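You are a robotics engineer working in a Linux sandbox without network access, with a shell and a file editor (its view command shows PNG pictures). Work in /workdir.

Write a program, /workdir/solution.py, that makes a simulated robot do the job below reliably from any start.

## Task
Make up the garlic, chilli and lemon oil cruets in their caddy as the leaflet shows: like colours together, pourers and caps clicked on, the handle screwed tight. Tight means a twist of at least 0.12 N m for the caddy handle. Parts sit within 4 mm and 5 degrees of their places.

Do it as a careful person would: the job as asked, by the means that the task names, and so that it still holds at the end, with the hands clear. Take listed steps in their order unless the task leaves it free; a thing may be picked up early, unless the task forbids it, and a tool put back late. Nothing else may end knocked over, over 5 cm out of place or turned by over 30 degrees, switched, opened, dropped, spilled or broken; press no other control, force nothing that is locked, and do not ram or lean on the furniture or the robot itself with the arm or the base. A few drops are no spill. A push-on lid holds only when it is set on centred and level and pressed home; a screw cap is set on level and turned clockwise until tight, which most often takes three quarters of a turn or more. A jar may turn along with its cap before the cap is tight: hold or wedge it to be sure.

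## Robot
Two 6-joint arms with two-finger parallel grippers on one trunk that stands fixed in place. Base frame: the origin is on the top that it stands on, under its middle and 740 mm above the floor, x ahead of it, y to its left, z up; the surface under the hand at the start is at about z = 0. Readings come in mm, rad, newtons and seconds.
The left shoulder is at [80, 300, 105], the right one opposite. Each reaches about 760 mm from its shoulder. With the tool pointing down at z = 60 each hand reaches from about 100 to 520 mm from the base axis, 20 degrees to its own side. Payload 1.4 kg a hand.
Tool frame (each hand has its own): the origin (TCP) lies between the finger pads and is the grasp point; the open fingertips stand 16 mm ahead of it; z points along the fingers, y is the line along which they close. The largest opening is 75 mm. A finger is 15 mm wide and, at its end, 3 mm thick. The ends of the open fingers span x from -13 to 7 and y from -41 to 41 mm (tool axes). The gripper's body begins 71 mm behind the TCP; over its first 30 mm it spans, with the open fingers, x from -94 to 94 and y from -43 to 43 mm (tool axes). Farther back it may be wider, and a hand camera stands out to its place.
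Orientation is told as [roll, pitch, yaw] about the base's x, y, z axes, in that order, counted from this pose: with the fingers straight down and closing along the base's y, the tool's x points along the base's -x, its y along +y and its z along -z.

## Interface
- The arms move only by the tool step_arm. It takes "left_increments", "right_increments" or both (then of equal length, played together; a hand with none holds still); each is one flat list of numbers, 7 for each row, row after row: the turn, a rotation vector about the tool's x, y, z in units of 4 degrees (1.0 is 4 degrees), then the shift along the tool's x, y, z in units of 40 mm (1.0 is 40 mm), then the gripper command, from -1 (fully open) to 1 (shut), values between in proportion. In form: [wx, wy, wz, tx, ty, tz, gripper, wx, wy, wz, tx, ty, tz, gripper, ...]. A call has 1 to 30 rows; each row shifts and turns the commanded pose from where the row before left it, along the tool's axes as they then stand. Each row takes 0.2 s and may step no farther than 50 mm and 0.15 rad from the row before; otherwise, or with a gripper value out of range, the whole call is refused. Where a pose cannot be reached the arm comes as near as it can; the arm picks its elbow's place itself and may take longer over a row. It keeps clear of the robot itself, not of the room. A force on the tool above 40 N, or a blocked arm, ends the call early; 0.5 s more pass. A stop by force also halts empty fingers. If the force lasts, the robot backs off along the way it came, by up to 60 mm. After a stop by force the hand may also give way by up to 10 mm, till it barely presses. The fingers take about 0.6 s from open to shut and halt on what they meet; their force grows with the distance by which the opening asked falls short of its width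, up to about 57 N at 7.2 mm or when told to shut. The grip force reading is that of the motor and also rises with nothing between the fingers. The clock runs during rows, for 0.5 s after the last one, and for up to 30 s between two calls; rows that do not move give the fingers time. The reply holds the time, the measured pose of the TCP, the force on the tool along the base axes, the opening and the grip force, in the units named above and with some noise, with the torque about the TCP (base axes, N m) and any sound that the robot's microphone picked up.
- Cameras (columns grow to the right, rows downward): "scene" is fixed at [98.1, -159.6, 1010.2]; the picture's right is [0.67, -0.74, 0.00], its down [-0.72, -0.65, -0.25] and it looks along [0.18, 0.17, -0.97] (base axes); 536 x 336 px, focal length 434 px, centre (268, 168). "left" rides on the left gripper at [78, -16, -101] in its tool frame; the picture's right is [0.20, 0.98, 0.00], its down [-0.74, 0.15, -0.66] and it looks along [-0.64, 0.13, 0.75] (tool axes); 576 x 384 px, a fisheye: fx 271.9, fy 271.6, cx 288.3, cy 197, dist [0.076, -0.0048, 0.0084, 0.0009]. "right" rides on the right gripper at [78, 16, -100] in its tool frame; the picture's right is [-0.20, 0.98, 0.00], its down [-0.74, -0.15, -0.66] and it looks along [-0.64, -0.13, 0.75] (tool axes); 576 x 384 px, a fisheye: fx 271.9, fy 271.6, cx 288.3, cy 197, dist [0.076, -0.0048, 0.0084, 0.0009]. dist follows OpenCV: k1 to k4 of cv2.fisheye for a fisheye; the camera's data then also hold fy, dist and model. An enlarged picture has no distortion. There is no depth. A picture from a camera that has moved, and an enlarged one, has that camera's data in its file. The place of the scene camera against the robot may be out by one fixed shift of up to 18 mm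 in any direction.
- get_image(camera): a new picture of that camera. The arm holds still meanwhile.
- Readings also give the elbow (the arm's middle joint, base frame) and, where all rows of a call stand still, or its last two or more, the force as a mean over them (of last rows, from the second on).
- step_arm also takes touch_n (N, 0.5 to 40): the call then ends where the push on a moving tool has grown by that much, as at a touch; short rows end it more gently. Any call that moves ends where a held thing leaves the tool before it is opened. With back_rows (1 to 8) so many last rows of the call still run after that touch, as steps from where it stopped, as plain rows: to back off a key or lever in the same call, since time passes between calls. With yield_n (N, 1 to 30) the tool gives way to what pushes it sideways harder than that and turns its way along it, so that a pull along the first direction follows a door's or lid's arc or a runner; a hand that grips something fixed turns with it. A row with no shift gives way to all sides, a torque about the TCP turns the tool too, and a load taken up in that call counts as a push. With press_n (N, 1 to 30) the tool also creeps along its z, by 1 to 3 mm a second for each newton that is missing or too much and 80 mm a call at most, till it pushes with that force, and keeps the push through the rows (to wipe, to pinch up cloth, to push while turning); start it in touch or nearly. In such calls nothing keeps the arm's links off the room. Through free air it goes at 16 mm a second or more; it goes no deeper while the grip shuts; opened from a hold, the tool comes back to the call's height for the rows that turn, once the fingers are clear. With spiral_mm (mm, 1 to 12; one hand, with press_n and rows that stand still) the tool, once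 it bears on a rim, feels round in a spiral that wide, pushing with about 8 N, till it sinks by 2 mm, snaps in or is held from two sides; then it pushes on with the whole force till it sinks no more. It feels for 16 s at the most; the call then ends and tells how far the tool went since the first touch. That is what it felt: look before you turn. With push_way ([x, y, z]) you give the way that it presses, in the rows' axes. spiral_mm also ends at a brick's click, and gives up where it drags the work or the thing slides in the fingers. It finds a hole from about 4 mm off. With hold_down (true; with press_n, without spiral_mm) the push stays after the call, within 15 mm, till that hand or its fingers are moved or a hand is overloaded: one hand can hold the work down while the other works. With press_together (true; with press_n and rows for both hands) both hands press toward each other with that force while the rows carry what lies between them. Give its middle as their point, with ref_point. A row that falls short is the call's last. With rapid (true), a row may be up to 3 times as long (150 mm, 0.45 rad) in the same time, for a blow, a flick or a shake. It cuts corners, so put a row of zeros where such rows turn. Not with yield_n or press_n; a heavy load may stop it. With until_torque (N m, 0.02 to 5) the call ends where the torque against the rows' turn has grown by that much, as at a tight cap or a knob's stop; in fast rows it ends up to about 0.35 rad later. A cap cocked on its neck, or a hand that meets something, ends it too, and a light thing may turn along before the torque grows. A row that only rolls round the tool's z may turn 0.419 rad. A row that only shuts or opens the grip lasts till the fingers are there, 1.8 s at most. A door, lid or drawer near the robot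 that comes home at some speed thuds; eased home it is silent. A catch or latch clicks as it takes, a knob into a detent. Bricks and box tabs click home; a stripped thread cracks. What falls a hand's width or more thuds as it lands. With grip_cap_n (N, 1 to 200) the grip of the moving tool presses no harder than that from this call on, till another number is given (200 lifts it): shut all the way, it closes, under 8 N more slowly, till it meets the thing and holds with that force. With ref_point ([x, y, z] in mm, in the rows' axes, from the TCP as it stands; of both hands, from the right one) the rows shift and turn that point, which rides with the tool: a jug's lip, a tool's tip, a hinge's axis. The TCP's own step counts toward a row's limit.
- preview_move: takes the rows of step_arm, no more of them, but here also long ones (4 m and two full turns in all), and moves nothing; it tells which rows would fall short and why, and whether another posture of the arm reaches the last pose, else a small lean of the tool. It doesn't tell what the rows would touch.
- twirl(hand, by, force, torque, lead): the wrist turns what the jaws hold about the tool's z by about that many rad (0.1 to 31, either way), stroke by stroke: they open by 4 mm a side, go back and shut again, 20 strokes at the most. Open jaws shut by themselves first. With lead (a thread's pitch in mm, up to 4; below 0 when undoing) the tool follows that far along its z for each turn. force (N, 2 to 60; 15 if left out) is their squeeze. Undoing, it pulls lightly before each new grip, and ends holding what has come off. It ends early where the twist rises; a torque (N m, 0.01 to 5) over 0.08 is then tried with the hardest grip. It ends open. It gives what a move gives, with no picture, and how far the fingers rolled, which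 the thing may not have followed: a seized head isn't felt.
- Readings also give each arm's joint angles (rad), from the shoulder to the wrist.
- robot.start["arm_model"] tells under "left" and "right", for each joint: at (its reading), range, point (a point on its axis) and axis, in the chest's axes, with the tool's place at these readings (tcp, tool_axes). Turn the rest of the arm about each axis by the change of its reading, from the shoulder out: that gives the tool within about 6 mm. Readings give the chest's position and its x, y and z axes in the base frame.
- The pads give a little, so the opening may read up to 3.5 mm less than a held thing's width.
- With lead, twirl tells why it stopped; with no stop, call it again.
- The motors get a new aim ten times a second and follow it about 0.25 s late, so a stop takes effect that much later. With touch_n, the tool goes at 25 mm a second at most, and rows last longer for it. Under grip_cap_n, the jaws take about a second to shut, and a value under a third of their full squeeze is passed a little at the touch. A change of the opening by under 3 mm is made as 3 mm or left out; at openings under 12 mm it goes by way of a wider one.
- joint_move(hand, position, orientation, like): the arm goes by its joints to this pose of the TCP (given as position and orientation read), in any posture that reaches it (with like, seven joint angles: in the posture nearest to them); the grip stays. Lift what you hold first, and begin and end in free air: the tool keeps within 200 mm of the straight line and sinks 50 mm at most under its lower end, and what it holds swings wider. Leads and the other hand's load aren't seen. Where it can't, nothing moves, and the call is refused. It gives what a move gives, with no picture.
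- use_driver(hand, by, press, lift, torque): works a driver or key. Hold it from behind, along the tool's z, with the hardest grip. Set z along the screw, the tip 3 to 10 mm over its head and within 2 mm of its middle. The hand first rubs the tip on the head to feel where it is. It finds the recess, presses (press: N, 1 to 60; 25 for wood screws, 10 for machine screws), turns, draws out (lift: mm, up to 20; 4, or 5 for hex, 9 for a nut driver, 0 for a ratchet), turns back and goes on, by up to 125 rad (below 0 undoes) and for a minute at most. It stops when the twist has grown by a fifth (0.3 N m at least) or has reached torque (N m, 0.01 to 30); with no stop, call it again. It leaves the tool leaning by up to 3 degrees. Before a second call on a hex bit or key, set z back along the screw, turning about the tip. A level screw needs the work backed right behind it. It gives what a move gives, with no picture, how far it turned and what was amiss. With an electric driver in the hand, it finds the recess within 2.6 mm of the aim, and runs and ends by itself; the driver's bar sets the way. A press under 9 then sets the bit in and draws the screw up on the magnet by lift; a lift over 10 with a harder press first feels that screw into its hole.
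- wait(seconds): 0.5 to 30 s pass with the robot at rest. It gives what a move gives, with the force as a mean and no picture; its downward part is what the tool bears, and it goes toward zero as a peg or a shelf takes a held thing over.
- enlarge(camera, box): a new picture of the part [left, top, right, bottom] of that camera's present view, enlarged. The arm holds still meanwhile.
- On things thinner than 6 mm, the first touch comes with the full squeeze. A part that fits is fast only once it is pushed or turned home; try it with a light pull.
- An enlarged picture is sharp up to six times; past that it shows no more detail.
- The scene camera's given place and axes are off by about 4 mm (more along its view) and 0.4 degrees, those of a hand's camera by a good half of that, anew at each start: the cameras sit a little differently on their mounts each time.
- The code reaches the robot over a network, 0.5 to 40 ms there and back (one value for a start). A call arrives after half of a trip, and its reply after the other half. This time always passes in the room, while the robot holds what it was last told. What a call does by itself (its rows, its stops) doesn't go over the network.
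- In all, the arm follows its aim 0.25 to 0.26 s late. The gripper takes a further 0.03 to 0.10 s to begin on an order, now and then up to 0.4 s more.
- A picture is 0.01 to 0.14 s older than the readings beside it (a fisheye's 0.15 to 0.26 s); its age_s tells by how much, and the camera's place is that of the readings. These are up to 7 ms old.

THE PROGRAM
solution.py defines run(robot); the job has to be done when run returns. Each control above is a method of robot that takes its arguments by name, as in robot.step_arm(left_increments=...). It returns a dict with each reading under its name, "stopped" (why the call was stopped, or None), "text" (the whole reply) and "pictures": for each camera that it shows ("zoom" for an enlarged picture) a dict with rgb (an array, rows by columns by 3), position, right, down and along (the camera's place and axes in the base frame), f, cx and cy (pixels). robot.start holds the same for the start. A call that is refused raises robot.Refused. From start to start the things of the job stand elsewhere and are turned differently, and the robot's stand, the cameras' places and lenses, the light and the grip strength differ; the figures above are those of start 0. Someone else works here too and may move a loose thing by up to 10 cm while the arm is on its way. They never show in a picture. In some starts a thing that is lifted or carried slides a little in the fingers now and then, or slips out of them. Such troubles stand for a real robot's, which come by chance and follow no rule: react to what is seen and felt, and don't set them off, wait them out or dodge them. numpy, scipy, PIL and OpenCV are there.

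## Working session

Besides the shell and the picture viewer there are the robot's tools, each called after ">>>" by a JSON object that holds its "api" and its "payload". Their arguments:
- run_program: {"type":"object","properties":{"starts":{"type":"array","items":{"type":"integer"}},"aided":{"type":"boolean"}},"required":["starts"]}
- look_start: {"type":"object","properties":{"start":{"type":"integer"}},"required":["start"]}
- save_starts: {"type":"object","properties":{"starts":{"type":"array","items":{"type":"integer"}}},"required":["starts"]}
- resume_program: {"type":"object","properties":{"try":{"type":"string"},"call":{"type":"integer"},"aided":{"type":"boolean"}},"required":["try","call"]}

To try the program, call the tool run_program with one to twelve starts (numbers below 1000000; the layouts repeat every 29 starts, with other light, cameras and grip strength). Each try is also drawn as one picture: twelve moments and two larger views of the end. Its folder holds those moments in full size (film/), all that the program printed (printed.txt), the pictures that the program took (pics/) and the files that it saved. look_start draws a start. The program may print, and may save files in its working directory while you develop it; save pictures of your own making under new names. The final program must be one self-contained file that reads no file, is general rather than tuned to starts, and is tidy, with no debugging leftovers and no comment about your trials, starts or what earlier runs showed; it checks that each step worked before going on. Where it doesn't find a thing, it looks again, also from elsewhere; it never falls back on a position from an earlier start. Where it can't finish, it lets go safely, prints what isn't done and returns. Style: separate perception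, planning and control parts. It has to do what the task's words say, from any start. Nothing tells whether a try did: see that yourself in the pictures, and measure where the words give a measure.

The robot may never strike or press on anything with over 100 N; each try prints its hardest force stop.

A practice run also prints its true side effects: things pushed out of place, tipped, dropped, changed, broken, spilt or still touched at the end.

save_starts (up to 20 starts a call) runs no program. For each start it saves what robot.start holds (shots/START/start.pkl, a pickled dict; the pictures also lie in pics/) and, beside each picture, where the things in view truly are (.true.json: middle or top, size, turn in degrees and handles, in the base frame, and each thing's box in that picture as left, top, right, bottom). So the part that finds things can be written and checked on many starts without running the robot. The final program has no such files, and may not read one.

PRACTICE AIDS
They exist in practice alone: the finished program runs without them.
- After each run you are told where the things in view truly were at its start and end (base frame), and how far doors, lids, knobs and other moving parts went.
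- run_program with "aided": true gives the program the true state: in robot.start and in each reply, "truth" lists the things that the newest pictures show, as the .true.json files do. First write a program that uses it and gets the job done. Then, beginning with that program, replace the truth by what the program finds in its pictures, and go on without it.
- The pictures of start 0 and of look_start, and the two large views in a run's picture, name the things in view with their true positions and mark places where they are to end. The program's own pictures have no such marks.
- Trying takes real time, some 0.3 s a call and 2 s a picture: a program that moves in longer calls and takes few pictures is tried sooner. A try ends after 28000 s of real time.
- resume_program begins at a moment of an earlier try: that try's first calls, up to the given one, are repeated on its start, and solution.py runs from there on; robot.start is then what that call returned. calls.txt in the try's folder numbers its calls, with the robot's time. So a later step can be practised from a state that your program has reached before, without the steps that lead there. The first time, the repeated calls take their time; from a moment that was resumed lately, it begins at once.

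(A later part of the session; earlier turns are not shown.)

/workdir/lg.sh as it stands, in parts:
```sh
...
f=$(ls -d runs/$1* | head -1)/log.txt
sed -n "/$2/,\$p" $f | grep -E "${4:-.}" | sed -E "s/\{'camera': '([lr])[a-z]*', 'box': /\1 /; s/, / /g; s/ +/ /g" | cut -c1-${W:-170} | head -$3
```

>>> {"api": "run_program", "payload": {"starts": [203,204,206,209,211,213,214]}}

```text
start 203: the program did not end by itself; ended at 736 s after 503 calls; force stops 0; side effects: oc chilli tip is still touched; picture: runs/034_start203/film.png
truly, at the start (base frame, mm): cruet caddy middle [247.0, 145.0, 15.0], turned 76.0 degrees; garlic oil cruet middle [276.0, 337.0, 62.0], turned -89.0 degrees; garlic infuser middle [390.0, -180.0, 54.0], turned -90.0 degrees; chilli oil cruet middle [388.0, 338.0, 62.0], turned -89.0 degrees; chilli infuser middle [390.0, -30.0, 54.0], turned -90.0 degrees; lemon oil cruet middle [297.0, 436.0, 62.0], turned -89.0 degrees; lemon infuser middle [390.0, -105.0, 54.0], turned -90.0 degrees; white pourer middle [312.0, -105.0, 33.0], turned -90.0 degrees; white spout cap middle [246.0, -35.0, 15.0], turned -90.0 degrees; red pourer middle [312.0, -183.0, 33.0], turned -90.0 degrees; red spout cap middle [246.0, -105.0, 15.0], turned -90.0 degrees; yellow pourer middle [312.0, -27.0, 33.0], turned -90.0 degrees; yellow spout cap middle [279.0, -241.0, 7.0], turned -93.0 degrees; caddy handle middle [402.0, 437.0, 114.0], turned -89.0 degrees; cruet tray middle [338.0, 386.0, 13.0], turned -89.0 degrees; pourer tray middle [320.0, -105.0, 13.0], turned -90.0 degrees
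truly, at the end (base frame, mm): cruet caddy middle [247.0, 145.0, 15.0], turned 76.0 degrees; garlic oil cruet middle [198.0, 158.0, 72.0], turned -135.0 degrees; chilli oil cruet middle [261.0, 94.0, 72.0], turned -119.0 degrees; chilli infuser middle [261.0, 95.0, 94.0], turned -89.0 degrees; lemon oil cruet middle [283.0, 182.0, 72.0], turned -149.0 degrees; lemon infuser middle [284.0, 181.0, 94.0], turned -75.0 degrees; white pourer middle [198.0, 158.0, 147.0], turned -75.0 degrees; white spout cap middle [198.0, 158.0, 171.0], turned -75.0 degrees; red pourer middle [261.0, 94.0, 147.0], turned -60.0 degrees; red spout cap middle [261.0, 95.0, 190.0], turned -74.0 degrees; yellow pourer middle [283.0, 182.0, 147.0], turned -74.0 degrees; yellow spout cap middle [279.0, -241.0, 7.0], turned -93.0 degrees; caddy handle middle [402.0, 437.0, 114.0], turned -89.0 degrees; pourer tray middle [320.0, -105.0, 13.0], turned -90.0 degrees; cruet tray middle [338.0, 386.0, 13.0], turned -89.0 degrees; dishcloth middle [114.0, -603.0, 13.0], its own corners [[255.0, -570.0, 1.0], [194.0, -715.0, 1.0], [-2.0, -598.0, 1.0], [50.0, -442.0, 1.0]], 41% lying open
Trying again: the caddy is not where it was
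Trying again: the white cap lies otherwise than it seemed

start 204: the program ran to its end; ended at 1231 s after 703 calls; force stops 0; side effects: none; picture: runs/034_start204/film.png
truly, at the start (base frame, mm): cruet caddy middle [251.0, 138.0, 15.0], turned -3.0 degrees; garlic oil cruet middle [258.0, 337.0, 62.0], turned -90.0 degrees; garlic infuser middle [390.0, -180.0, 54.0], turned -90.0 degrees; chilli oil cruet middle [370.0, 337.0, 62.0], turned -89.0 degrees; chilli infuser middle [390.0, -30.0, 54.0], turned -90.0 degrees; lemon oil cruet middle [280.0, 435.0, 62.0], turned -90.0 degrees; lemon infuser middle [390.0, -105.0, 54.0], turned -90.0 degrees; white pourer middle [312.0, -105.0, 33.0], turned -90.0 degrees; white spout cap middle [246.0, -35.0, 15.0], turned -90.0 degrees; red pourer middle [312.0, -183.0, 33.0], turned -90.0 degrees; red spout cap middle [246.0, -105.0, 15.0], turned -90.0 degrees; yellow pourer middle [312.0, -27.0, 33.0], turned -90.0 degrees; yellow spout cap middle [248.0, -149.0, 12.0], turned -61.0 degrees; caddy handle middle [385.0, 435.0, 114.0], turned -90.0 degrees; cruet tray middle [320.0, 385.0, 13.0], turned -90.0 degrees; pourer tray middle [320.0, -105.0, 13.0], turned -90.0 degrees
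truly, at the end (base frame, mm): cruet caddy middle [250.0, 142.0, 15.0], turned -8.0 degrees; garlic oil cruet middle [258.0, 194.0, 72.0], turned -159.0 degrees; garlic infuser middle [258.0, 194.0, 94.0], turned -38.0 degrees; chilli oil cruet middle [202.0, 123.0, 72.0], turned -143.0 degrees; chilli infuser middle [202.0, 123.0, 94.0], turned -99.0 degrees; lemon oil cruet middle [290.0, 110.0, 72.0], turned -173.0 degrees; lemon infuser middle [291.0, 110.0, 94.0], turned -83.0 degrees; white pourer middle [258.0, 194.0, 147.0], turned -68.0 degrees; white spout cap middle [258.0, 194.0, 171.0], turned -66.0 degrees; red pourer middle [202.0, 123.0, 147.0], turned -53.0 degrees; red spout cap middle [202.0, 123.0, 171.0], turned -85.0 degrees; yellow pourer middle [290.0, 110.0, 147.0], turned -67.0 degrees; yellow spout cap middle [290.0, 110.0, 171.0], turned -76.0 degrees; caddy handle middle [250.0, 142.0, 124.0], turned -131.0 degrees; cruet tray middle [320.0, 385.0, 13.0], turned -90.0 degrees; dishcloth middle [114.0, -603.0, 13.0], its own corners [[255.0, -570.0, 1.0], [194.0, -715.0, 1.0], [-2.0, -598.0, 1.0], [50.0, -442.0, 1.0]], 41% lying open
Trying again: the white cap lies otherwise than it seemed
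Trying again: the yellow cap lies otherwise than it seemed
calls 703 pics 146 cpu 161

start 206: the program ran to its end; ended at 1544 s after 780 calls; force stops 0; side effects: none; picture: runs/034_start206/film.png
truly, at the start (base frame, mm): cruet caddy middle [336.0, 141.0, 15.0], turned -76.0 degrees; garlic oil cruet middle [258.0, 337.0, 62.0], turned -90.0 degrees; garlic infuser middle [390.0, -180.0, 54.0], turned -90.0 degrees; chilli oil cruet middle [370.0, 337.0, 62.0], turned -90.0 degrees; chilli infuser middle [390.0, -30.0, 54.0], turned -90.0 degrees; lemon oil cruet middle [280.0, 435.0, 62.0], turned -90.0 degrees; lemon infuser middle [390.0, -105.0, 54.0], turned -90.0 degrees; white pourer middle [312.0, -105.0, 33.0], turned -90.0 degrees; white spout cap middle [246.0, -35.0, 15.0], turned -90.0 degrees; red pourer middle [312.0, -183.0, 33.0], turned -90.0 degrees; red spout cap middle [246.0, -105.0, 15.0], turned -90.0 degrees; yellow pourer middle [312.0, -27.0, 33.0], turned -90.0 degrees; yellow spout cap middle [223.0, -180.0, 12.0], turned -144.0 degrees; caddy handle middle [385.0, 435.0, 114.0], turned -90.0 degrees; cruet tray middle [320.0, 385.0, 13.0], turned -90.0 degrees; leaflet middle [583.0, -192.0, 133.0], turned -93.0 degrees
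truly, at the end (base frame, mm): cruet caddy middle [336.0, 141.0, 15.0], turned -77.0 degrees; garlic oil cruet middle [387.0, 153.0, 72.0], turned -137.0 degrees; garlic infuser middle [387.0, 153.0, 94.0], turned -63.0 degrees; chilli oil cruet middle [301.0, 180.0, 72.0], turned -67.0 degrees; chilli infuser middle [302.0, 179.0, 94.0], turned -77.0 degrees; lemon oil cruet middle [321.0, 92.0, 72.0], turned -153.0 degrees; lemon infuser middle [321.0, 91.0, 94.0], turned -78.0 degrees; white pourer middle [387.0, 153.0, 147.0], turned -65.0 degrees; white spout cap middle [387.0, 153.0, 171.0], turned -60.0 degrees; red pourer middle [301.0, 180.0, 147.0], turned -62.0 degrees; red spout cap middle [301.0, 180.0, 171.0], turned -61.0 degrees; yellow pourer middle [321.0, 92.0, 147.0], turned -77.0 degrees; yellow spout cap middle [321.0, 92.0, 171.0], turned -112.0 degrees; caddy handle middle [336.0, 141.0, 124.0], turned -91.0 degrees; cruet tray middle [320.0, 385.0, 13.0], turned -90.0 degrees; dishcloth middle [114.0, -603.0, 13.0], its own corners [[255.0, -570.0, 1.0], [194.0, -715.0, 1.0], [-2.0, -598.0, 1.0], [50.0, -442.0, 1.0]], 41% lying open
Trying again: the left arm did not get through: None
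Trying again: the red cruet slipped out of the fingers
Trying again: the yellow cap lies otherwise than it seemed
Trying again: the yellow cap is not where it was
Trying again: the yellow cap is not where it was
Trying again: the yellow cap lies otherwise than it seemed
Trying again: the yellow cap lies otherwise than it seemed
Trying again: the yellow cap lies otherwise than it seemed
calls 780 pics 179 cpu 347

start 209: the program ran to its end; ended at 1453 s after 780 calls; force stops 0; side effects: none; picture: runs/034_start209/film.png
truly, at the start (base frame, mm): cruet caddy middle [301.0, 136.0, 15.0], turned 179.0 degrees; garlic oil cruet middle [259.0, 337.0, 62.0], turned -95.0 degrees; garlic infuser middle [390.0, -180.0, 54.0], turned -90.0 degrees; chilli oil cruet middle [371.0, 326.0, 62.0], turned -95.0 degrees; chilli infuser middle [390.0, -30.0, 54.0], turned -90.0 degrees; lemon oil cruet middle [290.0, 432.0, 62.0], turned -95.0 degrees; lemon infuser middle [390.0, -105.0, 54.0], turned -90.0 degrees; white pourer middle [312.0, -105.0, 33.0], turned -90.0 degrees; white spout cap middle [246.0, -35.0, 15.0], turned -90.0 degrees; red pourer middle [312.0, -183.0, 33.0], turned -90.0 degrees; red spout cap middle [246.0, -105.0, 15.0], turned -90.0 degrees; yellow pourer middle [312.0, -27.0, 33.0], turned -90.0 degrees; yellow spout cap middle [270.0, -263.0, 7.0], turned -102.0 degrees; caddy handle middle [395.0, 423.0, 114.0], turned -95.0 degrees; cruet tray middle [326.0, 379.0, 13.0], turned -95.0 degrees; leaflet middle [582.0, -182.0, 133.0], turned -83.0 degrees
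truly, at the end (base frame, mm): cruet caddy middle [300.0, 137.0, 15.0], turned 178.0 degrees; garlic oil cruet middle [299.0, 85.0, 72.0], turned -157.0 degrees; garlic infuser middle [299.0, 86.0, 94.0], turned -46.0 degrees; chilli oil cruet middle [347.0, 161.0, 72.0], turned -126.0 degrees; chilli infuser middle [347.0, 161.0, 94.0], turned -75.0 degrees; lemon oil cruet middle [257.0, 165.0, 72.0], turned -156.0 degrees; lemon infuser middle [257.0, 164.0, 94.0], turned -76.0 degrees; white pourer middle [299.0, 85.0, 147.0], turned -76.0 degrees; white spout cap middle [299.0, 85.0, 171.0], turned -68.0 degrees; red pourer middle [347.0, 161.0, 147.0], turned -61.0 degrees; red spout cap middle [347.0, 161.0, 171.0], turned -77.0 degrees; yellow pourer middle [257.0, 165.0, 147.0], turned -75.0 degrees; yellow spout cap middle [257.0, 165.0, 171.0], turned 125.0 degrees; caddy handle middle [300.0, 137.0, 124.0], turned -99.0 degrees; cruet tray middle [326.0, 379.0, 13.0], turned -95.0 degrees; dishcloth middle [114.0, -603.0, 13.0], its own corners [[255.0, -570.0, 1.0], [194.0, -715.0, 1.0], [-2.0, -598.0, 1.0], [50.0, -442.0, 1.0]], 41% lying open
Trying again: the white cap is not where it was
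Trying again: the white cap lies otherwise than it seemed
Trying again: the red cap is not where it was
Trying again: the yellow cap is not where it was
Trying again: the yellow cap lies otherwise than it seemed
Trying again: the yellow cap lies otherwise than it seemed
Trying again: the yellow cap is not where it was
calls 780 pics 179 cpu 330

start 211: the program ran to its end; ended at 1235 s after 681 calls; force stops 0; side effects: none; picture: runs/034_start211/film.png
truly, at the start (base frame, mm): cruet caddy middle [287.0, 92.0, 15.0], turned -107.0 degrees; garlic oil cruet middle [217.0, 285.0, 62.0], turned -83.0 degrees; garlic infuser middle [340.0, -230.0, 54.0], turned -90.0 degrees; chilli oil cruet middle [328.0, 299.0, 62.0], turned -84.0 degrees; chilli infuser middle [340.0, -80.0, 54.0], turned -90.0 degrees; lemon oil cruet middle [227.0, 385.0, 62.0], turned -83.0 degrees; lemon infuser middle [340.0, -155.0, 54.0], turned -90.0 degrees; white pourer middle [262.0, -155.0, 33.0], turned -90.0 degrees; white spout cap middle [196.0, -85.0, 15.0], turned -90.0 degrees; red pourer middle [262.0, -233.0, 33.0], turned -90.0 degrees; red spout cap middle [196.0, -155.0, 15.0], turned -90.0 degrees; yellow pourer middle [262.0, -77.0, 33.0], turned -90.0 degrees; yellow spout cap middle [220.0, -312.0, 7.0], turned 90.0 degrees; caddy handle middle [331.0, 398.0, 114.0], turned -83.0 degrees; leaflet middle [533.0, -208.0, 133.0], turned -90.0 degrees; cruet tray middle [272.0, 341.0, 13.0], turned -83.0 degrees
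truly, at the end (base frame, mm): cruet caddy middle [286.0, 94.0, 15.0], turned -110.0 degrees; garlic oil cruet middle [335.0, 77.0, 72.0], turned -145.0 degrees; garlic infuser middle [335.0, 77.0, 94.0], turned -48.0 degrees; chilli oil cruet middle [277.0, 146.0, 72.0], turned -118.0 degrees; chilli infuser middle [277.0, 147.0, 94.0], turned -65.0 degrees; lemon oil cruet middle [246.0, 61.0, 72.0], turned 167.0 degrees; lemon infuser middle [247.0, 62.0, 94.0], turned -65.0 degrees; white pourer middle [335.0, 77.0, 147.0], turned -65.0 degrees; white spout cap middle [335.0, 77.0, 171.0], turned -52.0 degrees; red pourer middle [277.0, 146.0, 147.0], turned -49.0 degrees; red spout cap middle [277.0, 146.0, 171.0], turned -50.0 degrees; yellow pourer middle [246.0, 61.0, 147.0], turned -80.0 degrees; yellow spout cap middle [246.0, 61.0, 171.0], turned -175.0 degrees; caddy handle middle [286.0, 94.0, 124.0], turned -102.0 degrees; cruet tray middle [272.0, 341.0, 13.0], turned -83.0 degrees; pourer tray middle [270.0, -155.0, 13.0], turned -90.0 degrees
Trying again: the red pourer is not where it was
Trying again: the yellow cap lies otherwise than it seemed
calls 681 pics 142 cpu 200

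start 213: the program ran to its end; ended at 1449 s after 824 calls; force stops 0; side effects: none; picture: runs/034_start213/film.png
truly, at the start (base frame, mm): cruet caddy middle [318.0, 66.0, 15.0], turned 91.0 degrees; garlic oil cruet middle [252.0, 274.0, 62.0], turned -98.0 degrees; garlic infuser middle [390.0, -230.0, 54.0], turned -90.0 degrees; chilli oil cruet middle [363.0, 258.0, 62.0], turned -98.0 degrees; chilli infuser middle [390.0, -80.0, 54.0], turned -90.0 degrees; lemon oil cruet middle [288.0, 368.0, 62.0], turned -98.0 degrees; lemon infuser middle [390.0, -155.0, 54.0], turned -90.0 degrees; white pourer middle [312.0, -155.0, 33.0], turned -90.0 degrees; white spout cap middle [246.0, -85.0, 15.0], turned -90.0 degrees; red pourer middle [312.0, -233.0, 33.0], turned -90.0 degrees; red spout cap middle [246.0, -155.0, 15.0], turned -90.0 degrees; yellow pourer middle [312.0, -77.0, 33.0], turned -90.0 degrees; yellow spout cap middle [246.0, -255.0, 12.0], turned -93.0 degrees; caddy handle middle [392.0, 353.0, 114.0], turned -98.0 degrees; cruet tray middle [321.0, 313.0, 13.0], turned -98.0 degrees; pourer tray middle [320.0, -155.0, 13.0], turned -90.0 degrees
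truly, at the end (base frame, mm): cruet caddy middle [318.0, 66.0, 15.0], turned 90.0 degrees; garlic oil cruet middle [266.0, 67.0, 72.0], turned -159.0 degrees; garlic infuser middle [266.0, 66.0, 94.0], turned -44.0 degrees; chilli oil cruet middle [343.0, 21.0, 72.0], turned -143.0 degrees; chilli infuser middle [343.0, 21.0, 94.0], turned -85.0 degrees; lemon oil cruet middle [344.0, 112.0, 72.0], turned -159.0 degrees; lemon infuser middle [343.0, 111.0, 94.0], turned -60.0 degrees; white pourer middle [266.0, 67.0, 147.0], turned -60.0 degrees; white spout cap middle [266.0, 67.0, 171.0], turned -72.0 degrees; red pourer middle [343.0, 21.0, 147.0], turned -75.0 degrees; red spout cap middle [343.0, 21.0, 171.0], turned -71.0 degrees; yellow pourer middle [344.0, 112.0, 147.0], turned -60.0 degrees; yellow spout cap middle [344.0, 112.0, 171.0], turned -63.0 degrees; caddy handle middle [318.0, 66.0, 124.0], turned -109.0 degrees; cruet tray middle [321.0, 313.0, 13.0], turned -98.0 degrees; pourer tray middle [321.0, -155.0, 13.0], turned -90.0 degrees
Trying again: the fingers did not close on the red infuser
Trying again: the caddy is not where it was
Trying again: the yellow cap lies otherwise than it seemed
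Trying again: the yellow cap needs another grasp
Trying again: the handle did not go in
calls 824 pics 170 cpu 290

start 214: the simulator could not run this start; take another
```

```bash
cd /workdir; pgrep -af mock.py; free -m | head -2; tail -12 runs/034_start203/log.txt | cut -c1-200; tail -3 runs/034_start203/calls.txt; tail -5 runs/034_start203/printed.txt; ls -la --time-style=full-iso runs/034_start*/log.txt | cut -c20-; ls runs | tail -8
```

```text
               total        used        free      shared  buff/cache   available
Mem:            3984         309        3744          13         110        3675
     red cap hidden m0.45 t0.0 s2 v0.39 b0.9; m0.49 t0.0 s0 v0.39 b3.0; d [0. 0. 0.] at [274.   94.8 203.5] lean 0.5 
     yellow cap seen m0.58 t0.8 s1 v1.00 b1.7; m0.58 t0.8 s0 v1.00 b5.2; d [-0.16 -0.31  0.87] at [ 289.5 -243.2    7.7] lean 88.8 
     tray seen m0.83 t1.0 s0 v0.86 b0.4; d [-0.23 -0.01 -0.  ] at [ 333.4 -107.6    5.1] lean 0.2 
== insert ['', 'red cap'] cpu 128
#499 step l n=2 t=732.1 p=[263.4, 105.6, 199.2] F=[1.0, -0.5, 0.4] M=[0.02, 0.0, 0.01] w=14.3   
#500 step l n=2 t=733.0 p=[263.9, 105.3, 199.4] F=[-1.4, -0.2, -0.8] M=[0.0, 0.03, -0.01] w=14.3   
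#501 PIC 126 {'camera': 'left', 'box': [199, 17, 394, 212]}
     red cruet seen m0.54 t0.2 s1 v0.44 b1.3; m0.54 t0.2 s0 v0.43 b5.7; d [-0.64 -0.51  0.15] at [274.1  92.9  71.8] lean 0.1 
     red pourer seen m0.82 t0.7 s1 v0.99 b0.2; d [ 0.11 -0.21 -0.24] at [274.5  93.1 147.1] lean 0.2 
     red cap seen m0.63 t0.4 s2 v0.43 b0.9; m0.62 t0.4 s0 v0.40 b3.1; d [ 0.7 -0.6  1. ] at [275.1  93.4 195.5] lean 0.3 
    REL red cap off [ 0.65  0.25 24.4 ] lean 0.4 sig [0.43 0.59 0.53] true 
#502 step l n=2 t=734.8 p=[264.8, 104.1, 198.9] F=[0.8, 0.0, 0.5] M=[-0.02, 0.01, 0.01] w=14.3   
501 733.0 s enlarge
502 734.8 s step_arm
503 735.7 s step_arm
Trying again: the caddy is not where it was
Trying again: the white cap lies otherwise than it seemed
agent 113989 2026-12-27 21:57:47.917047369 +0000 runs/034_start203/log.txt
agent 143116 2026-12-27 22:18:53.982173300 +0000 runs/034_start204/log.txt
agent 161170 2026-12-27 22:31:42.904257964 +0000 runs/034_start206/log.txt
agent 163306 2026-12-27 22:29:58.617209609 +0000 runs/034_start209/log.txt
agent 136620 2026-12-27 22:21:37.613022208 +0000 runs/034_start211/log.txt
agent 165050 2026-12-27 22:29:39.144200414 +0000 runs/034_start213/log.txt
agent 109328 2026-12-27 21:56:18.121051402 +0000 runs/034_start214/log.txt
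033_start225
034_start203
034_start204
034_start206
034_start209
034_start211
034_start213
034_start214
```

```bash
cd /workdir && cut -c1-200 mock1.log | grep -v "plan \|MOVE\|is not where it was\|did not click\|has not caught" | head -120
```

```text
29 L0 ok calls 370 131s 
  LIMIT handle tighten/release/lift/slide [148.  77.  83.  -1.  55.  56.]
30 L1 ok calls 375 107s 
  HIT -2 one/run/<lambda>/rise/follow caddy left 
  LIMIT handle tighten/release/lift/slide [148.  76.  83.  -1.  56.  52.]
31 L2 ok calls 382 107s 
  HIT -6 one/run/<lambda>/rise/follow caddy right 
32 L3 ok calls 371 80s 
33 L4 ok calls 360 63s 
34 L5 ok calls 359 48s 
  LIMIT handle tighten/release/lift/slide [149.  97.  48.  -3.  56.  57.]
35 L6 FAIL the handle does not get tight calls 422 63s 
  > handle: a pose is out of reach @ tighten/release/lift/slide/to_read x5
36 L7 ok calls 380 83s 
  LIMIT handle tighten/release/lift/slide [106.  90.  44.  -2.  59.  63.]
37 L8 ok calls 381 108s 
  HIT -6 one/run/<lambda>/rise/follow caddy right 
  LIMIT handle tighten/release/lift/slide [143.  89.  74.  -1.  55.  54.]
38 L9 ok calls 379 100s 
39 L10 ok calls 367 81s 
  LIMIT handle tighten/release/lift/slide [139. 101.  60.  -1.  57.  52.]
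40 L11 ok calls 372 50s 
41 L12 ok calls 361 47s 
42 L13 ok calls 372 57s 
43 L14 ok calls 378 52s 
  HIT -13 one/run/<lambda>/rise/follow caddy right 
  LIMIT handle tighten/release/lift/slide [139.  90.  72.  -1.  56.  52.]
44 L15 ok calls 362 43s 
45 L16 ok calls 383 97s 
  HIT -4 one/run/<lambda>/rise/follow caddy right 
46 L17 ok calls 378 103s 
  LIMIT handle tighten/release/lift/slide [153.  93.  74.  -1.  56.  55.]
47 L18 ok calls 355 48s 
  LIMIT handle tighten/release/lift/slide [106.  96.  48.  -3.  56.  55.]
48 L19 ok calls 365 66s 
  HIT -2 one/run/<lambda>/rise/follow caddy left 
  LIMIT handle tighten/release/lift/slide [158.  93.  66.  -1.  56.  55.]
49 L20 ok calls 394 541s 
50 L21 ok calls 376 118s 
  LIMIT handle tighten/release/lift/slide [153.  83.  79.  -1.  54.  51.]
51 L22 ok calls 381 98s 
  LIMIT handle tighten/release/lift/slide [115.  75.  84.  -1.  56.  52.]
52 L23 ok calls 419 49s 
  HIT -13 one/run/<lambda>/rise/follow caddy right 
53 L24 ok calls 362 58s 
  LIMIT handle tighten/release/lift/slide [157. 100.  61.  -2.  53.  51.]
54 L25 ok calls 397 90s 
  HIT -8 one/run/<lambda>/rise/follow caddy right 
55 L26 ok calls 392 94s 
  HIT -13 one/run/<lambda>/rise/follow caddy right 
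56 L27 ok calls 367 85s 
57 L28 ok calls 399 85s 
  HIT -8 one/run/<lambda>/rise/follow caddy right 
58 L0 FAIL the handle does not get tight calls 426 96s 
  > handle: a pose is out of reach @ tighten/release/lift/slide/to_read x5
59 L1 ok calls 377 52s 
60 L2 ok calls 418 87s 
  HIT -8 one/run/<lambda>/rise/follow caddy right 
  HIT -4 carry/insert/approach/settle/slide red infuser right 
61 L3 ok calls 368 47s 
  LIMIT handle tighten/release/lift/slide [150.  93.  69.  -1.  58.  53.]
62 L4 ok calls 384 44s 
  HIT -3 get_bearings/look_out/travel/follow yellow cap left 
63 L5 ok calls 372 41s 
  LIMIT handle tighten/release/lift/slide [152. 102.  53.  -1.  55.  55.]
64 L6 ok calls 366 40s 
65 L7 ok calls 378 83s 
  LIMIT handle tighten/release/lift/slide [106.  88.  30.  -4.  57.  56.]
66 L8 ok calls 383 94s 
  HIT -8 one/run/<lambda>/rise/follow caddy right 
67 L9 ok calls 365 81s 
68 L10 ok calls 376 88s 
69 L11 ok calls 373 50s 
  LIMIT handle tighten/release/lift/slide [153.  90.  64.  -2.  56.  54.]
70 L12 ok calls 347 43s 
71 L13 ok calls 354 40s 
72 L14 ok calls 371 43s 
  HIT -8 one/run/<lambda>/rise/follow caddy right 
  LIMIT handle tighten/release/lift/slide [138.  93.  72.  -1.  54.  49.]
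73 L15 ok calls 375 50s 
  LIMIT handle tighten/release/lift/slide [159. 103.  67.  -1.  59.  57.]
74 L16 ok calls 378 97s 
  HIT -7 one/run/<lambda>/rise/follow caddy right 
  LIMIT handle tighten/release/lift/slide [150.  74.  84.  -1.  51.  50.]
75 L17 ok calls 375 77s 
  LIMIT handle tighten/release/lift/slide [154.  92.  70.  -2.  53.  50.]
76 L18 ok calls 353 38s 
  LIMIT handle tighten/release/lift/slide [106.  93.  49.  -1.  57.  65.]
77 L19 ok calls 355 41s 
78 L20 FAIL the handle does not get tight calls 421 50s 
  > handle: a pose is out of reach @ tighten/release/lift/slide/to_read x5
79 L21 ok calls 377 81s 
  LIMIT handle tighten/release/lift/slide [153.  83.  83.  -1.  57.  52.]
80 L22 ok calls 392 80s 
81 L23 ok calls 378 59s 
82 L24 ok calls 361 39s 
  LIMIT handle inspect/look_out/travel/follow [160.  99.  69.  -1.  56.  59.]
83 L25 ok calls 358 80s 
  HIT -8 one/run/<lambda>/rise/follow caddy right 
  LIMIT handle tighten/release/lift/slide [139.  84.  80.  -1.  58.  56.]
84 L26 ok calls 380 82s 
  HIT -2 one/run/<lambda>/rise/follow caddy right 
  LIMIT handle tighten/release/lift/slide [120.  87.  76.  -2.  57.  51.]
85 L27 ok calls 386 90s 
86 L28 ok calls 384 73s 
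  HIT -12 one/run/<lambda>/rise/follow caddy right 
```

```bash
cd /workdir && grep -n "PRINT" runs/034_start206/log.txt | cut -c1-120; n=$(grep -n "did not get through" runs/034_start206/log.txt | head -1 | cut -d: -f1); sed -n "$((n-12)),$((n+50))p" runs/034_start206/log.txt | grep -v "     \(white\|yellow\|red [ipc][noa]\|tray\|handle\)" | sed -E 's/, / /g; s/ +/ /g' | cut -c1-190
```

```text
157:PRINT #58 Trying again: the left arm did not get through: None
158:PRINT #58 Trying again: the red cruet slipped out of the fingers
1057:PRINT #452 Trying again: the yellow cap lies otherwise than it seemed
1095:PRINT #465 Trying again: the yellow cap is not where it was
1146:PRINT #479 Trying again: the yellow cap is not where it was
1196:PRINT #489 Trying again: the yellow cap lies otherwise than it seemed
1259:PRINT #502 Trying again: the yellow cap lies otherwise than it seemed
1289:PRINT #509 Trying again: the yellow cap lies otherwise than it seemed
1758:PRINT #780 calls 780 pics 179 cpu 347
#51 step l n=6 t=99.3 p=[364.8 337.5 92.0] F=[1.3 0.1 0.5] M=[0.01 -0.02 -0.02] w=67.8 
#52 PIC 16 {'camera': 'left' 'box': [145 24 398 277]}
 red cruet seen m0.75 t0.6 s0 v1.00 b2.0; d [-0.17 -0.34 -0.37] at [375.1 334.3 61.5] lean 0.0 
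#53 step l n=3 t=101.2 p=[366.9 336.1 72.6] F=[0.6 0.2 0.2] M=[-0.02 0.0 0.0] w=67.8 {'touch_n': 12} 
#54 step l n=2 t=102.1 p=[366.5 336.1 69.7] F=[0.4 0.2 0.3] M=[-0.01 0.02 -0.04] w=67.8 
#55 PIC 17 {'camera': 'left' 'box': [131 41 409 319]}
 red cruet seen m0.78 t0.7 s0 v0.96 b1.3; d [ 0.17 -0.34 -0.07] at [375.1 334.4 61.5] lean 0.0 
== close_on ['' 'red cruet'] cpu 28
#56 step l n=3 t=103.6 p=[366.4 336.3 69.8] F=[-0.06 -0.18 0.12] M=[-0.02 0.01 -0.03] w=51.3 
#57 step l n=4 t=104.9 p=[363.7 335.9 93.6] F=[0.3 0.0 -1.3] M=[-0.03 0.0 0.02] w=51.3 
== carry ['red cruet'] cpu 28
#58 step l n=14 t=108.5 p=[305.5 182.6 128.6] F=[-0.66 0.73 9.02] M=[0.06 -0.04 0.07] w=43.9 
PRINT #58 Trying again: the left arm did not get through: None
PRINT #58 Trying again: the red cruet slipped out of the fingers
#59 step l n=18 t=113.3 p=[213.8 53.0 173.2] F=[0.85 -0.51 0.1] M=[-0.02 0.05 -0.01] w=74.8 
#60 PIC 18 {'camera': 'left'}
 caddy seen m0.82 t0.9 s0 v0.97 b3.5; d [ 0. -0.73 0.53] at [339.1 138.7 14.8] lean 0.2 
 FIND red cruet False m0.26 t0.1 s0 v0.94 b0.0; m0.19 t0.1 s0 v0.95 b0.0; m0.37 t0.5 s1 v1.00 b0.0; 
#61 step l n=10 t=126.5 p=[192.5 166.6 190.9] F=[-1.03 -1.03 0.92] M=[0.01 -0.04 0.02] w=74.8 
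#62 PIC 19 {'camera': 'left'}
 caddy seen m0.81 t0.9 s1 v0.94 b3.6; d [ 0.55 1.74 -0.05] at [339.2 139.1 14.9] lean 0.2 
 FIND red cruet False m0.20 t0.1 s0 v0.95 b0.0; m0.18 t0.0 s0 v0.96 b0.0; m0.46 t0.6 s2 v0.99 b0.0; 
#63 step l n=10 t=139.9 p=[129.2 116.5 190.1] F=[-0.42 0.0 -0.88] M=[0.04 0.01 -0.04] w=74.8 
#64 PIC 20 {'camera': 'left'}
 caddy seen m0.80 t0.4 s0 v0.71 b3.2; d [-0.67 -0.32 -0.68] at [339.1 138.8 14.9] lean 0.2 
 FIND red cruet True m0.32 t0.5 s0 v0.87 b0.0; m0.37 t0.6 s0 v0.84 b0.0; m0.90 t0.9 s1 v0.77 b0.0; (array([110.6 129.5 28.2]) 'lean 89')
#65 step l n=25 t=157.2 p=[230.8 164.5 142.8] F=[-0.12 -0.58 0.6] M=[0.02 0.0 0.02] w=74.8 
#66 PIC 21 {'camera': 'left'}
 caddy seen m0.81 t0.8 s1 v0.86 b3.7; d [-1.35 0.64 -0.48] at [339. 138.8 14.9] lean 0.2 
```

```bash
cd /workdir && sed -n "1030,1300p" runs/034_start206/log.txt | grep -E "yellow cap|PRINT|PLAN|WAY|==|PIC" | sed -E "s/\{'camera': '([lr])[a-z]*', 'box': /\1 /; s/, / /g; s/ +/ /g" | cut -c1-170 | head -100
```

```text
 yellow cap seen m0.75 t0.9 s2 v1.00 b3.4; d [ 0.12 -3.43 -1.81] at [ 226.6 -182.4 12.3] lean 88.8 
 REACH right yellow cap 4.5
#446 PIC 113 {'camera': 'right'}
 yellow cap seen m0.57 t0.9 s1 v1.00 b1.0; m0.60 t1.0 s0 v1.00 b5.1; d [-1.04 0.1 0.36] at [ 226.5 -182.6 12.2] lean 88.9 
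 REACH right yellow cap 4.4
#448 PIC 114 {'camera': 'right'}
 yellow cap seen m0.78 t1.0 s1 v1.00 b2.3; d [-0.73 -2.15 -1.21] at [ 226.6 -182.8 12.1] lean 89.1 
#450 PIC 115 {'camera': 'right'}
 yellow cap seen m0.65 t1.0 s0 v1.00 b4.7; m0.66 t1.0 s1 v1.00 b6.9; d [-1.52 -0.76 0.65] at [ 226. -183.3 12.3] lean 89.2 
#451 PIC 116 r [236 107 346 217]}
 yellow cap seen m0.78 t0.9 s1 v1.00 b0.3; d [0.16 0.11 0.03] at [ 226.4 -182.8 12.2] lean 89.0 
 WAY True m0.78 t0.9 s0 v1.00 b0.0; m0.95 t1.0 s0 v1.00 b0.0; m0.95 t1.0 s0 v1.00 b0.0; head 164
PRINT #452 Trying again: the yellow cap lies otherwise than it seemed
== pick ['yellow cap'] cpu 177
PLAN yellow cap ('right' 'cost 6.7 tilt -40 open 23' 'gap' 3.0 'w' 16 (4 'lean 0'))
 REACH right yellow cap 6.1
#454 PIC 117 {'camera': 'right'}
 yellow cap seen m0.83 t1.0 s1 v1.00 b1.0; d [-0.12 -0.77 0.35] at [ 226. -183.3 12. ] lean 90.1 
 REACH right yellow cap 3.0
#456 PIC 118 {'camera': 'right'}
 yellow cap seen m0.69 t0.5 s1 v1.00 b3.4; m0.71 t0.5 s0 v1.00 b5.8; d [1.33 1.65 1.57] at [ 225.9 -183.2 12.1] lean 90.2 
#457 PIC 119 r [213 29 323 139]}
 yellow cap seen m0.72 t0.6 s1 v1.00 b0.3; d [-0.32 0.26 0.37] at [ 225.7 -183.3 12. ] lean 90.0 
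 WAY False m0.28 t0.4 s0 v1.00 b0.0; m0.69 t0.6 s3 v1.00 b0.0; m0.43 t0.5 s3 v1.00 b0.0; head 163
#459 PIC 120 r [219 68 329 178]}
 yellow cap seen m0.57 t0.4 s0 v1.00 b1.5; m0.57 t0.4 s0 v1.00 b5.0; d [0.09 0.59 0.39] at [ 225.6 -183.3 12. ] lean 89.9 
 WAY False m0.28 t0.2 s0 v1.00 b0.0; m0.29 t0.5 s3 v1.00 b0.0; m0.21 t0.3 s0 v1.00 b0.0; head 163
#464 PIC 121 r [225 111 335 221]}
 yellow cap missing m0.29 t0.1 s0 v1.00 b1.7; m0.32 t0.1 s0 v1.00 b5.1; d [0. 0. 0.] at [ 225.6 -183.3 12. ] lean 89.9 
 WAY False m0.22 t0.2 s0 v1.00 b0.0; m0.17 t0.2 s0 v1.00 b0.0; m0.45 t0.3 s0 v1.00 b0.0; head 163
PRINT #465 Trying again: the yellow cap is not where it was
#467 PIC 122 {'camera': 'right'}
 FIND yellow cap True m0.91 t1.0 s2 v1.00 b0.0; m0.85 t0.9 s2 v1.00 b0.0; m0.91 t1.0 s2 v1.00 b0.0; (array([ 227.1 -181.6 10.7]) 'lean 89')
#469 PIC 123 {'camera': 'right'}
 yellow cap seen m0.87 t1.0 s0 v1.00 b3.4; d [-1.74 -0.4 2.12] at [ 225.4 -182. 12.9] lean 89.8 
== pick ['yellow cap'] cpu 225
PLAN yellow cap ('right' 'cost 6.5 tilt -40 open 23' 'gap' 3.0 'w' 16 (4 'lean 0'))
 REACH right yellow cap 2.7
#471 PIC 124 {'camera': 'right'}
 yellow cap seen m0.72 t0.5 s0 v1.00 b3.2; d [0.18 1.61 0.34] at [ 226. -182.1 12.1] lean 89.9 
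#472 PIC 125 r [214 27 324 137]}
 yellow cap seen m0.72 t0.6 s1 v1.00 b0.2; d [-0.31 0.22 0.33] at [ 225.9 -182.3 12.1] lean 89.6 
 WAY False m0.42 t0.5 s1 v1.00 b0.0; m0.43 t0.4 s1 v1.00 b0.0; m0.78 t0.9 s1 v1.00 b0.0; head 159
#475 PIC 126 r [223 72 333 182]}
 yellow cap seen m0.61 t0.6 s1 v1.00 b2.4; m0.63 t0.6 s1 v1.00 b5.0; d [-0.64 0.47 -1. ] at [ 229. -182.9 13.4] lean 77.4 
 WAY False m0.22 t0.4 s1 v1.00 b0.0; m0.04 t0.0 s0 v1.00 b0.0; m0.16 t0.4 s2 v1.00 b0.0; head 159
#478 PIC 127 r [225 109 335 219]}
 yellow cap missing m0.37 t0.4 s1 v1.00 b1.4; m0.46 t0.4 s1 v1.00 b5.2; d [0. 0. 0.] at [ 229. -182.9 13.4] lean 77.4 
 WAY False m0.50 t0.6 s1 v1.00 b0.0; m0.34 t0.4 s2 v1.00 b0.0; m0.35 t0.3 s0 v1.00 b0.0; head 159
PRINT #479 Trying again: the yellow cap is not where it was
#481 PIC 128 {'camera': 'right'}
 FIND yellow cap True m0.36 t0.5 s1 v1.00 b0.0; m0.30 t0.4 s0 v1.00 b0.0; m0.86 t1.0 s2 v1.00 b0.0; (array([ 227.3 -182. 10.5]) 'lean 89')
#483 PIC 129 {'camera': 'right'}
 yellow cap seen m0.74 t0.9 s1 v1.00 b1.1; d [-2.32 -0.08 3.59] at [ 224.9 -182. 13.9] lean 87.3 
== pick ['yellow cap'] cpu 245
PLAN yellow cap ('right' 'cost 6.5 tilt -40 open 23' 'gap' 3.0 'w' 16 (4 'lean 0'))
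 REACH right yellow cap 2.4
#485 PIC 130 {'camera': 'right'}
 yellow cap seen m0.73 t0.6 s0 v1.00 b3.0; d [0.65 0.33 0.94] at [ 226.3 -181.9 12.1] lean 89.8 
#486 PIC 131 r [217 27 327 137]}
 yellow cap seen m0.72 t0.6 s2 v1.00 b0.3; d [-0.32 0.27 0.41] at [ 226.2 -181.9 12.2] lean 89.7 
 WAY False m0.45 t0.5 s3 v1.00 b0.0; m0.44 t0.4 s2 v1.00 b0.0; m0.43 t0.5 s1 v1.00 b0.0; head 163
#488 PIC 132 r [218 71 328 181]}
 yellow cap seen m0.59 t0.4 s0 v1.00 b1.5; m0.59 t0.4 s0 v1.00 b5.0; d [-0.15 -0.02 -0.15] at [ 226.2 -181.9 12.2] lean 89.6 
 WAY True m0.40 t0.4 s2 v1.00 b0.0; m0.27 t0.3 s2 v1.00 b0.0; m0.74 t0.9 s2 v1.00 b0.0; head 148
PRINT #489 Trying again: the yellow cap lies otherwise than it seemed
== pick ['yellow cap'] cpu 258
PLAN yellow cap ('right' 'cost 3.4 tilt 55 open 32' 'gap' 3.0 'w' 16 (4 'lean 0'))
 REACH right yellow cap 5.7
#492 PIC 133 {'camera': 'right'}
 yellow cap missing m0.12 t0.1 s2 v1.00 b2.3; m0.18 t0.3 s3 v1.00 b5.3; d [0. 0. 0.] at [ 246.6 -190.8 9.4] lean 74.3 
 REACH right yellow cap 3.3
#494 PIC 134 {'camera': 'right'}
 yellow cap missing m0.08 t0.1 s0 v1.00 b2.2; m0.21 t0.4 s3 v1.00 b5.4; d [0. 0. 0.] at [ 246.6 -190.8 9.4] lean 74.3 
 REACH right yellow cap 3.1
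#496 PIC 135 {'camera': 'right'}
 yellow cap missing m0.04 t0.0 s0 v1.00 b2.2; m0.18 t0.4 s3 v1.00 b5.5; d [0. 0. 0.] at [ 246.6 -190.8 9.4] lean 74.3 
 REACH right yellow cap 3.1
#498 PIC 136 {'camera': 'right'}
 yellow cap missing m0.07 t0.0 s0 v1.00 b2.4; m0.19 t0.4 s5 v1.00 b5.6; d [0. 0. 0.] at [ 246.7 -190.8 9.3] lean 74.3 
#500 PIC 137 {'camera': 'right'}
 yellow cap missing m0.10 t0.1 s0 v1.00 b2.2; m0.29 t0.4 s6 v1.00 b5.4; d [0. 0. 0.] at [ 246.7 -190.8 9.3] lean 74.3 
#501 PIC 138 r [237 97 347 207]}
 yellow cap missing m0.11 t0.1 s0 v1.00 b2.2; m0.18 t0.5 s7 v1.00 b5.4; d [0. 0. 0.] at [ 246.7 -190.8 9.3] lean 74.3 
 WAY True m0.06 t0.1 s0 v1.00 b0.0; m0.08 t0.2 s0 v1.00 b0.0; m0.88 t1.0 s0 v0.82 b0.0; head -24
PRINT #502 Trying again: the yellow cap lies otherwise than it seemed
== pick ['yellow cap'] cpu 272
PLAN yellow cap ('right' 'cost 2.8 tilt 50 open 27' 'gap' 3.0 'w' 16 (4 'lean 0'))
 REACH right yellow cap 5.0
#505 PIC 139 {'camera': 'right'}
 yellow cap hidden m0.51 t0.9 s1 v1.00 b1.6; m0.54 t0.9 s2 v1.00 b5.1; d [0. 0. 0.] at [ 226.1 -181.9 11.3] lean 60.5 
 REACH right yellow cap 2.6
#507 PIC 140 {'camera': 'right'}
 yellow cap seen m0.49 t1.0 s1 v1.00 b2.7; m0.79 t1.0 s7 v1.00 b5.7; d [ 0.78 -2.63 -2.24] at [ 227.3 -183.9 9.6] lean 62.8 
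#508 PIC 141 r [224 79 334 189]}
 yellow cap seen m0.84 t1.0 s2 v1.00 b0.3; d [ 0.03 0.22 -0.07] at [ 228. -183.5 9.3] lean 63.6 
 WAY True m0.32 t0.7 s2 v1.00 b0.0; m0.22 t0.4 s0 v1.00 b0.0; m0.95 t0.9 s3 v1.00 b0.0; head 164
PRINT #509 Trying again: the yellow cap lies otherwise than it seemed
== pick ['yellow cap'] cpu 279
PLAN yellow cap ('right' 'cost 4.4 tilt -120 open 32' 'gap' 3.0 'w' 16 (8 'lean 90'))
```

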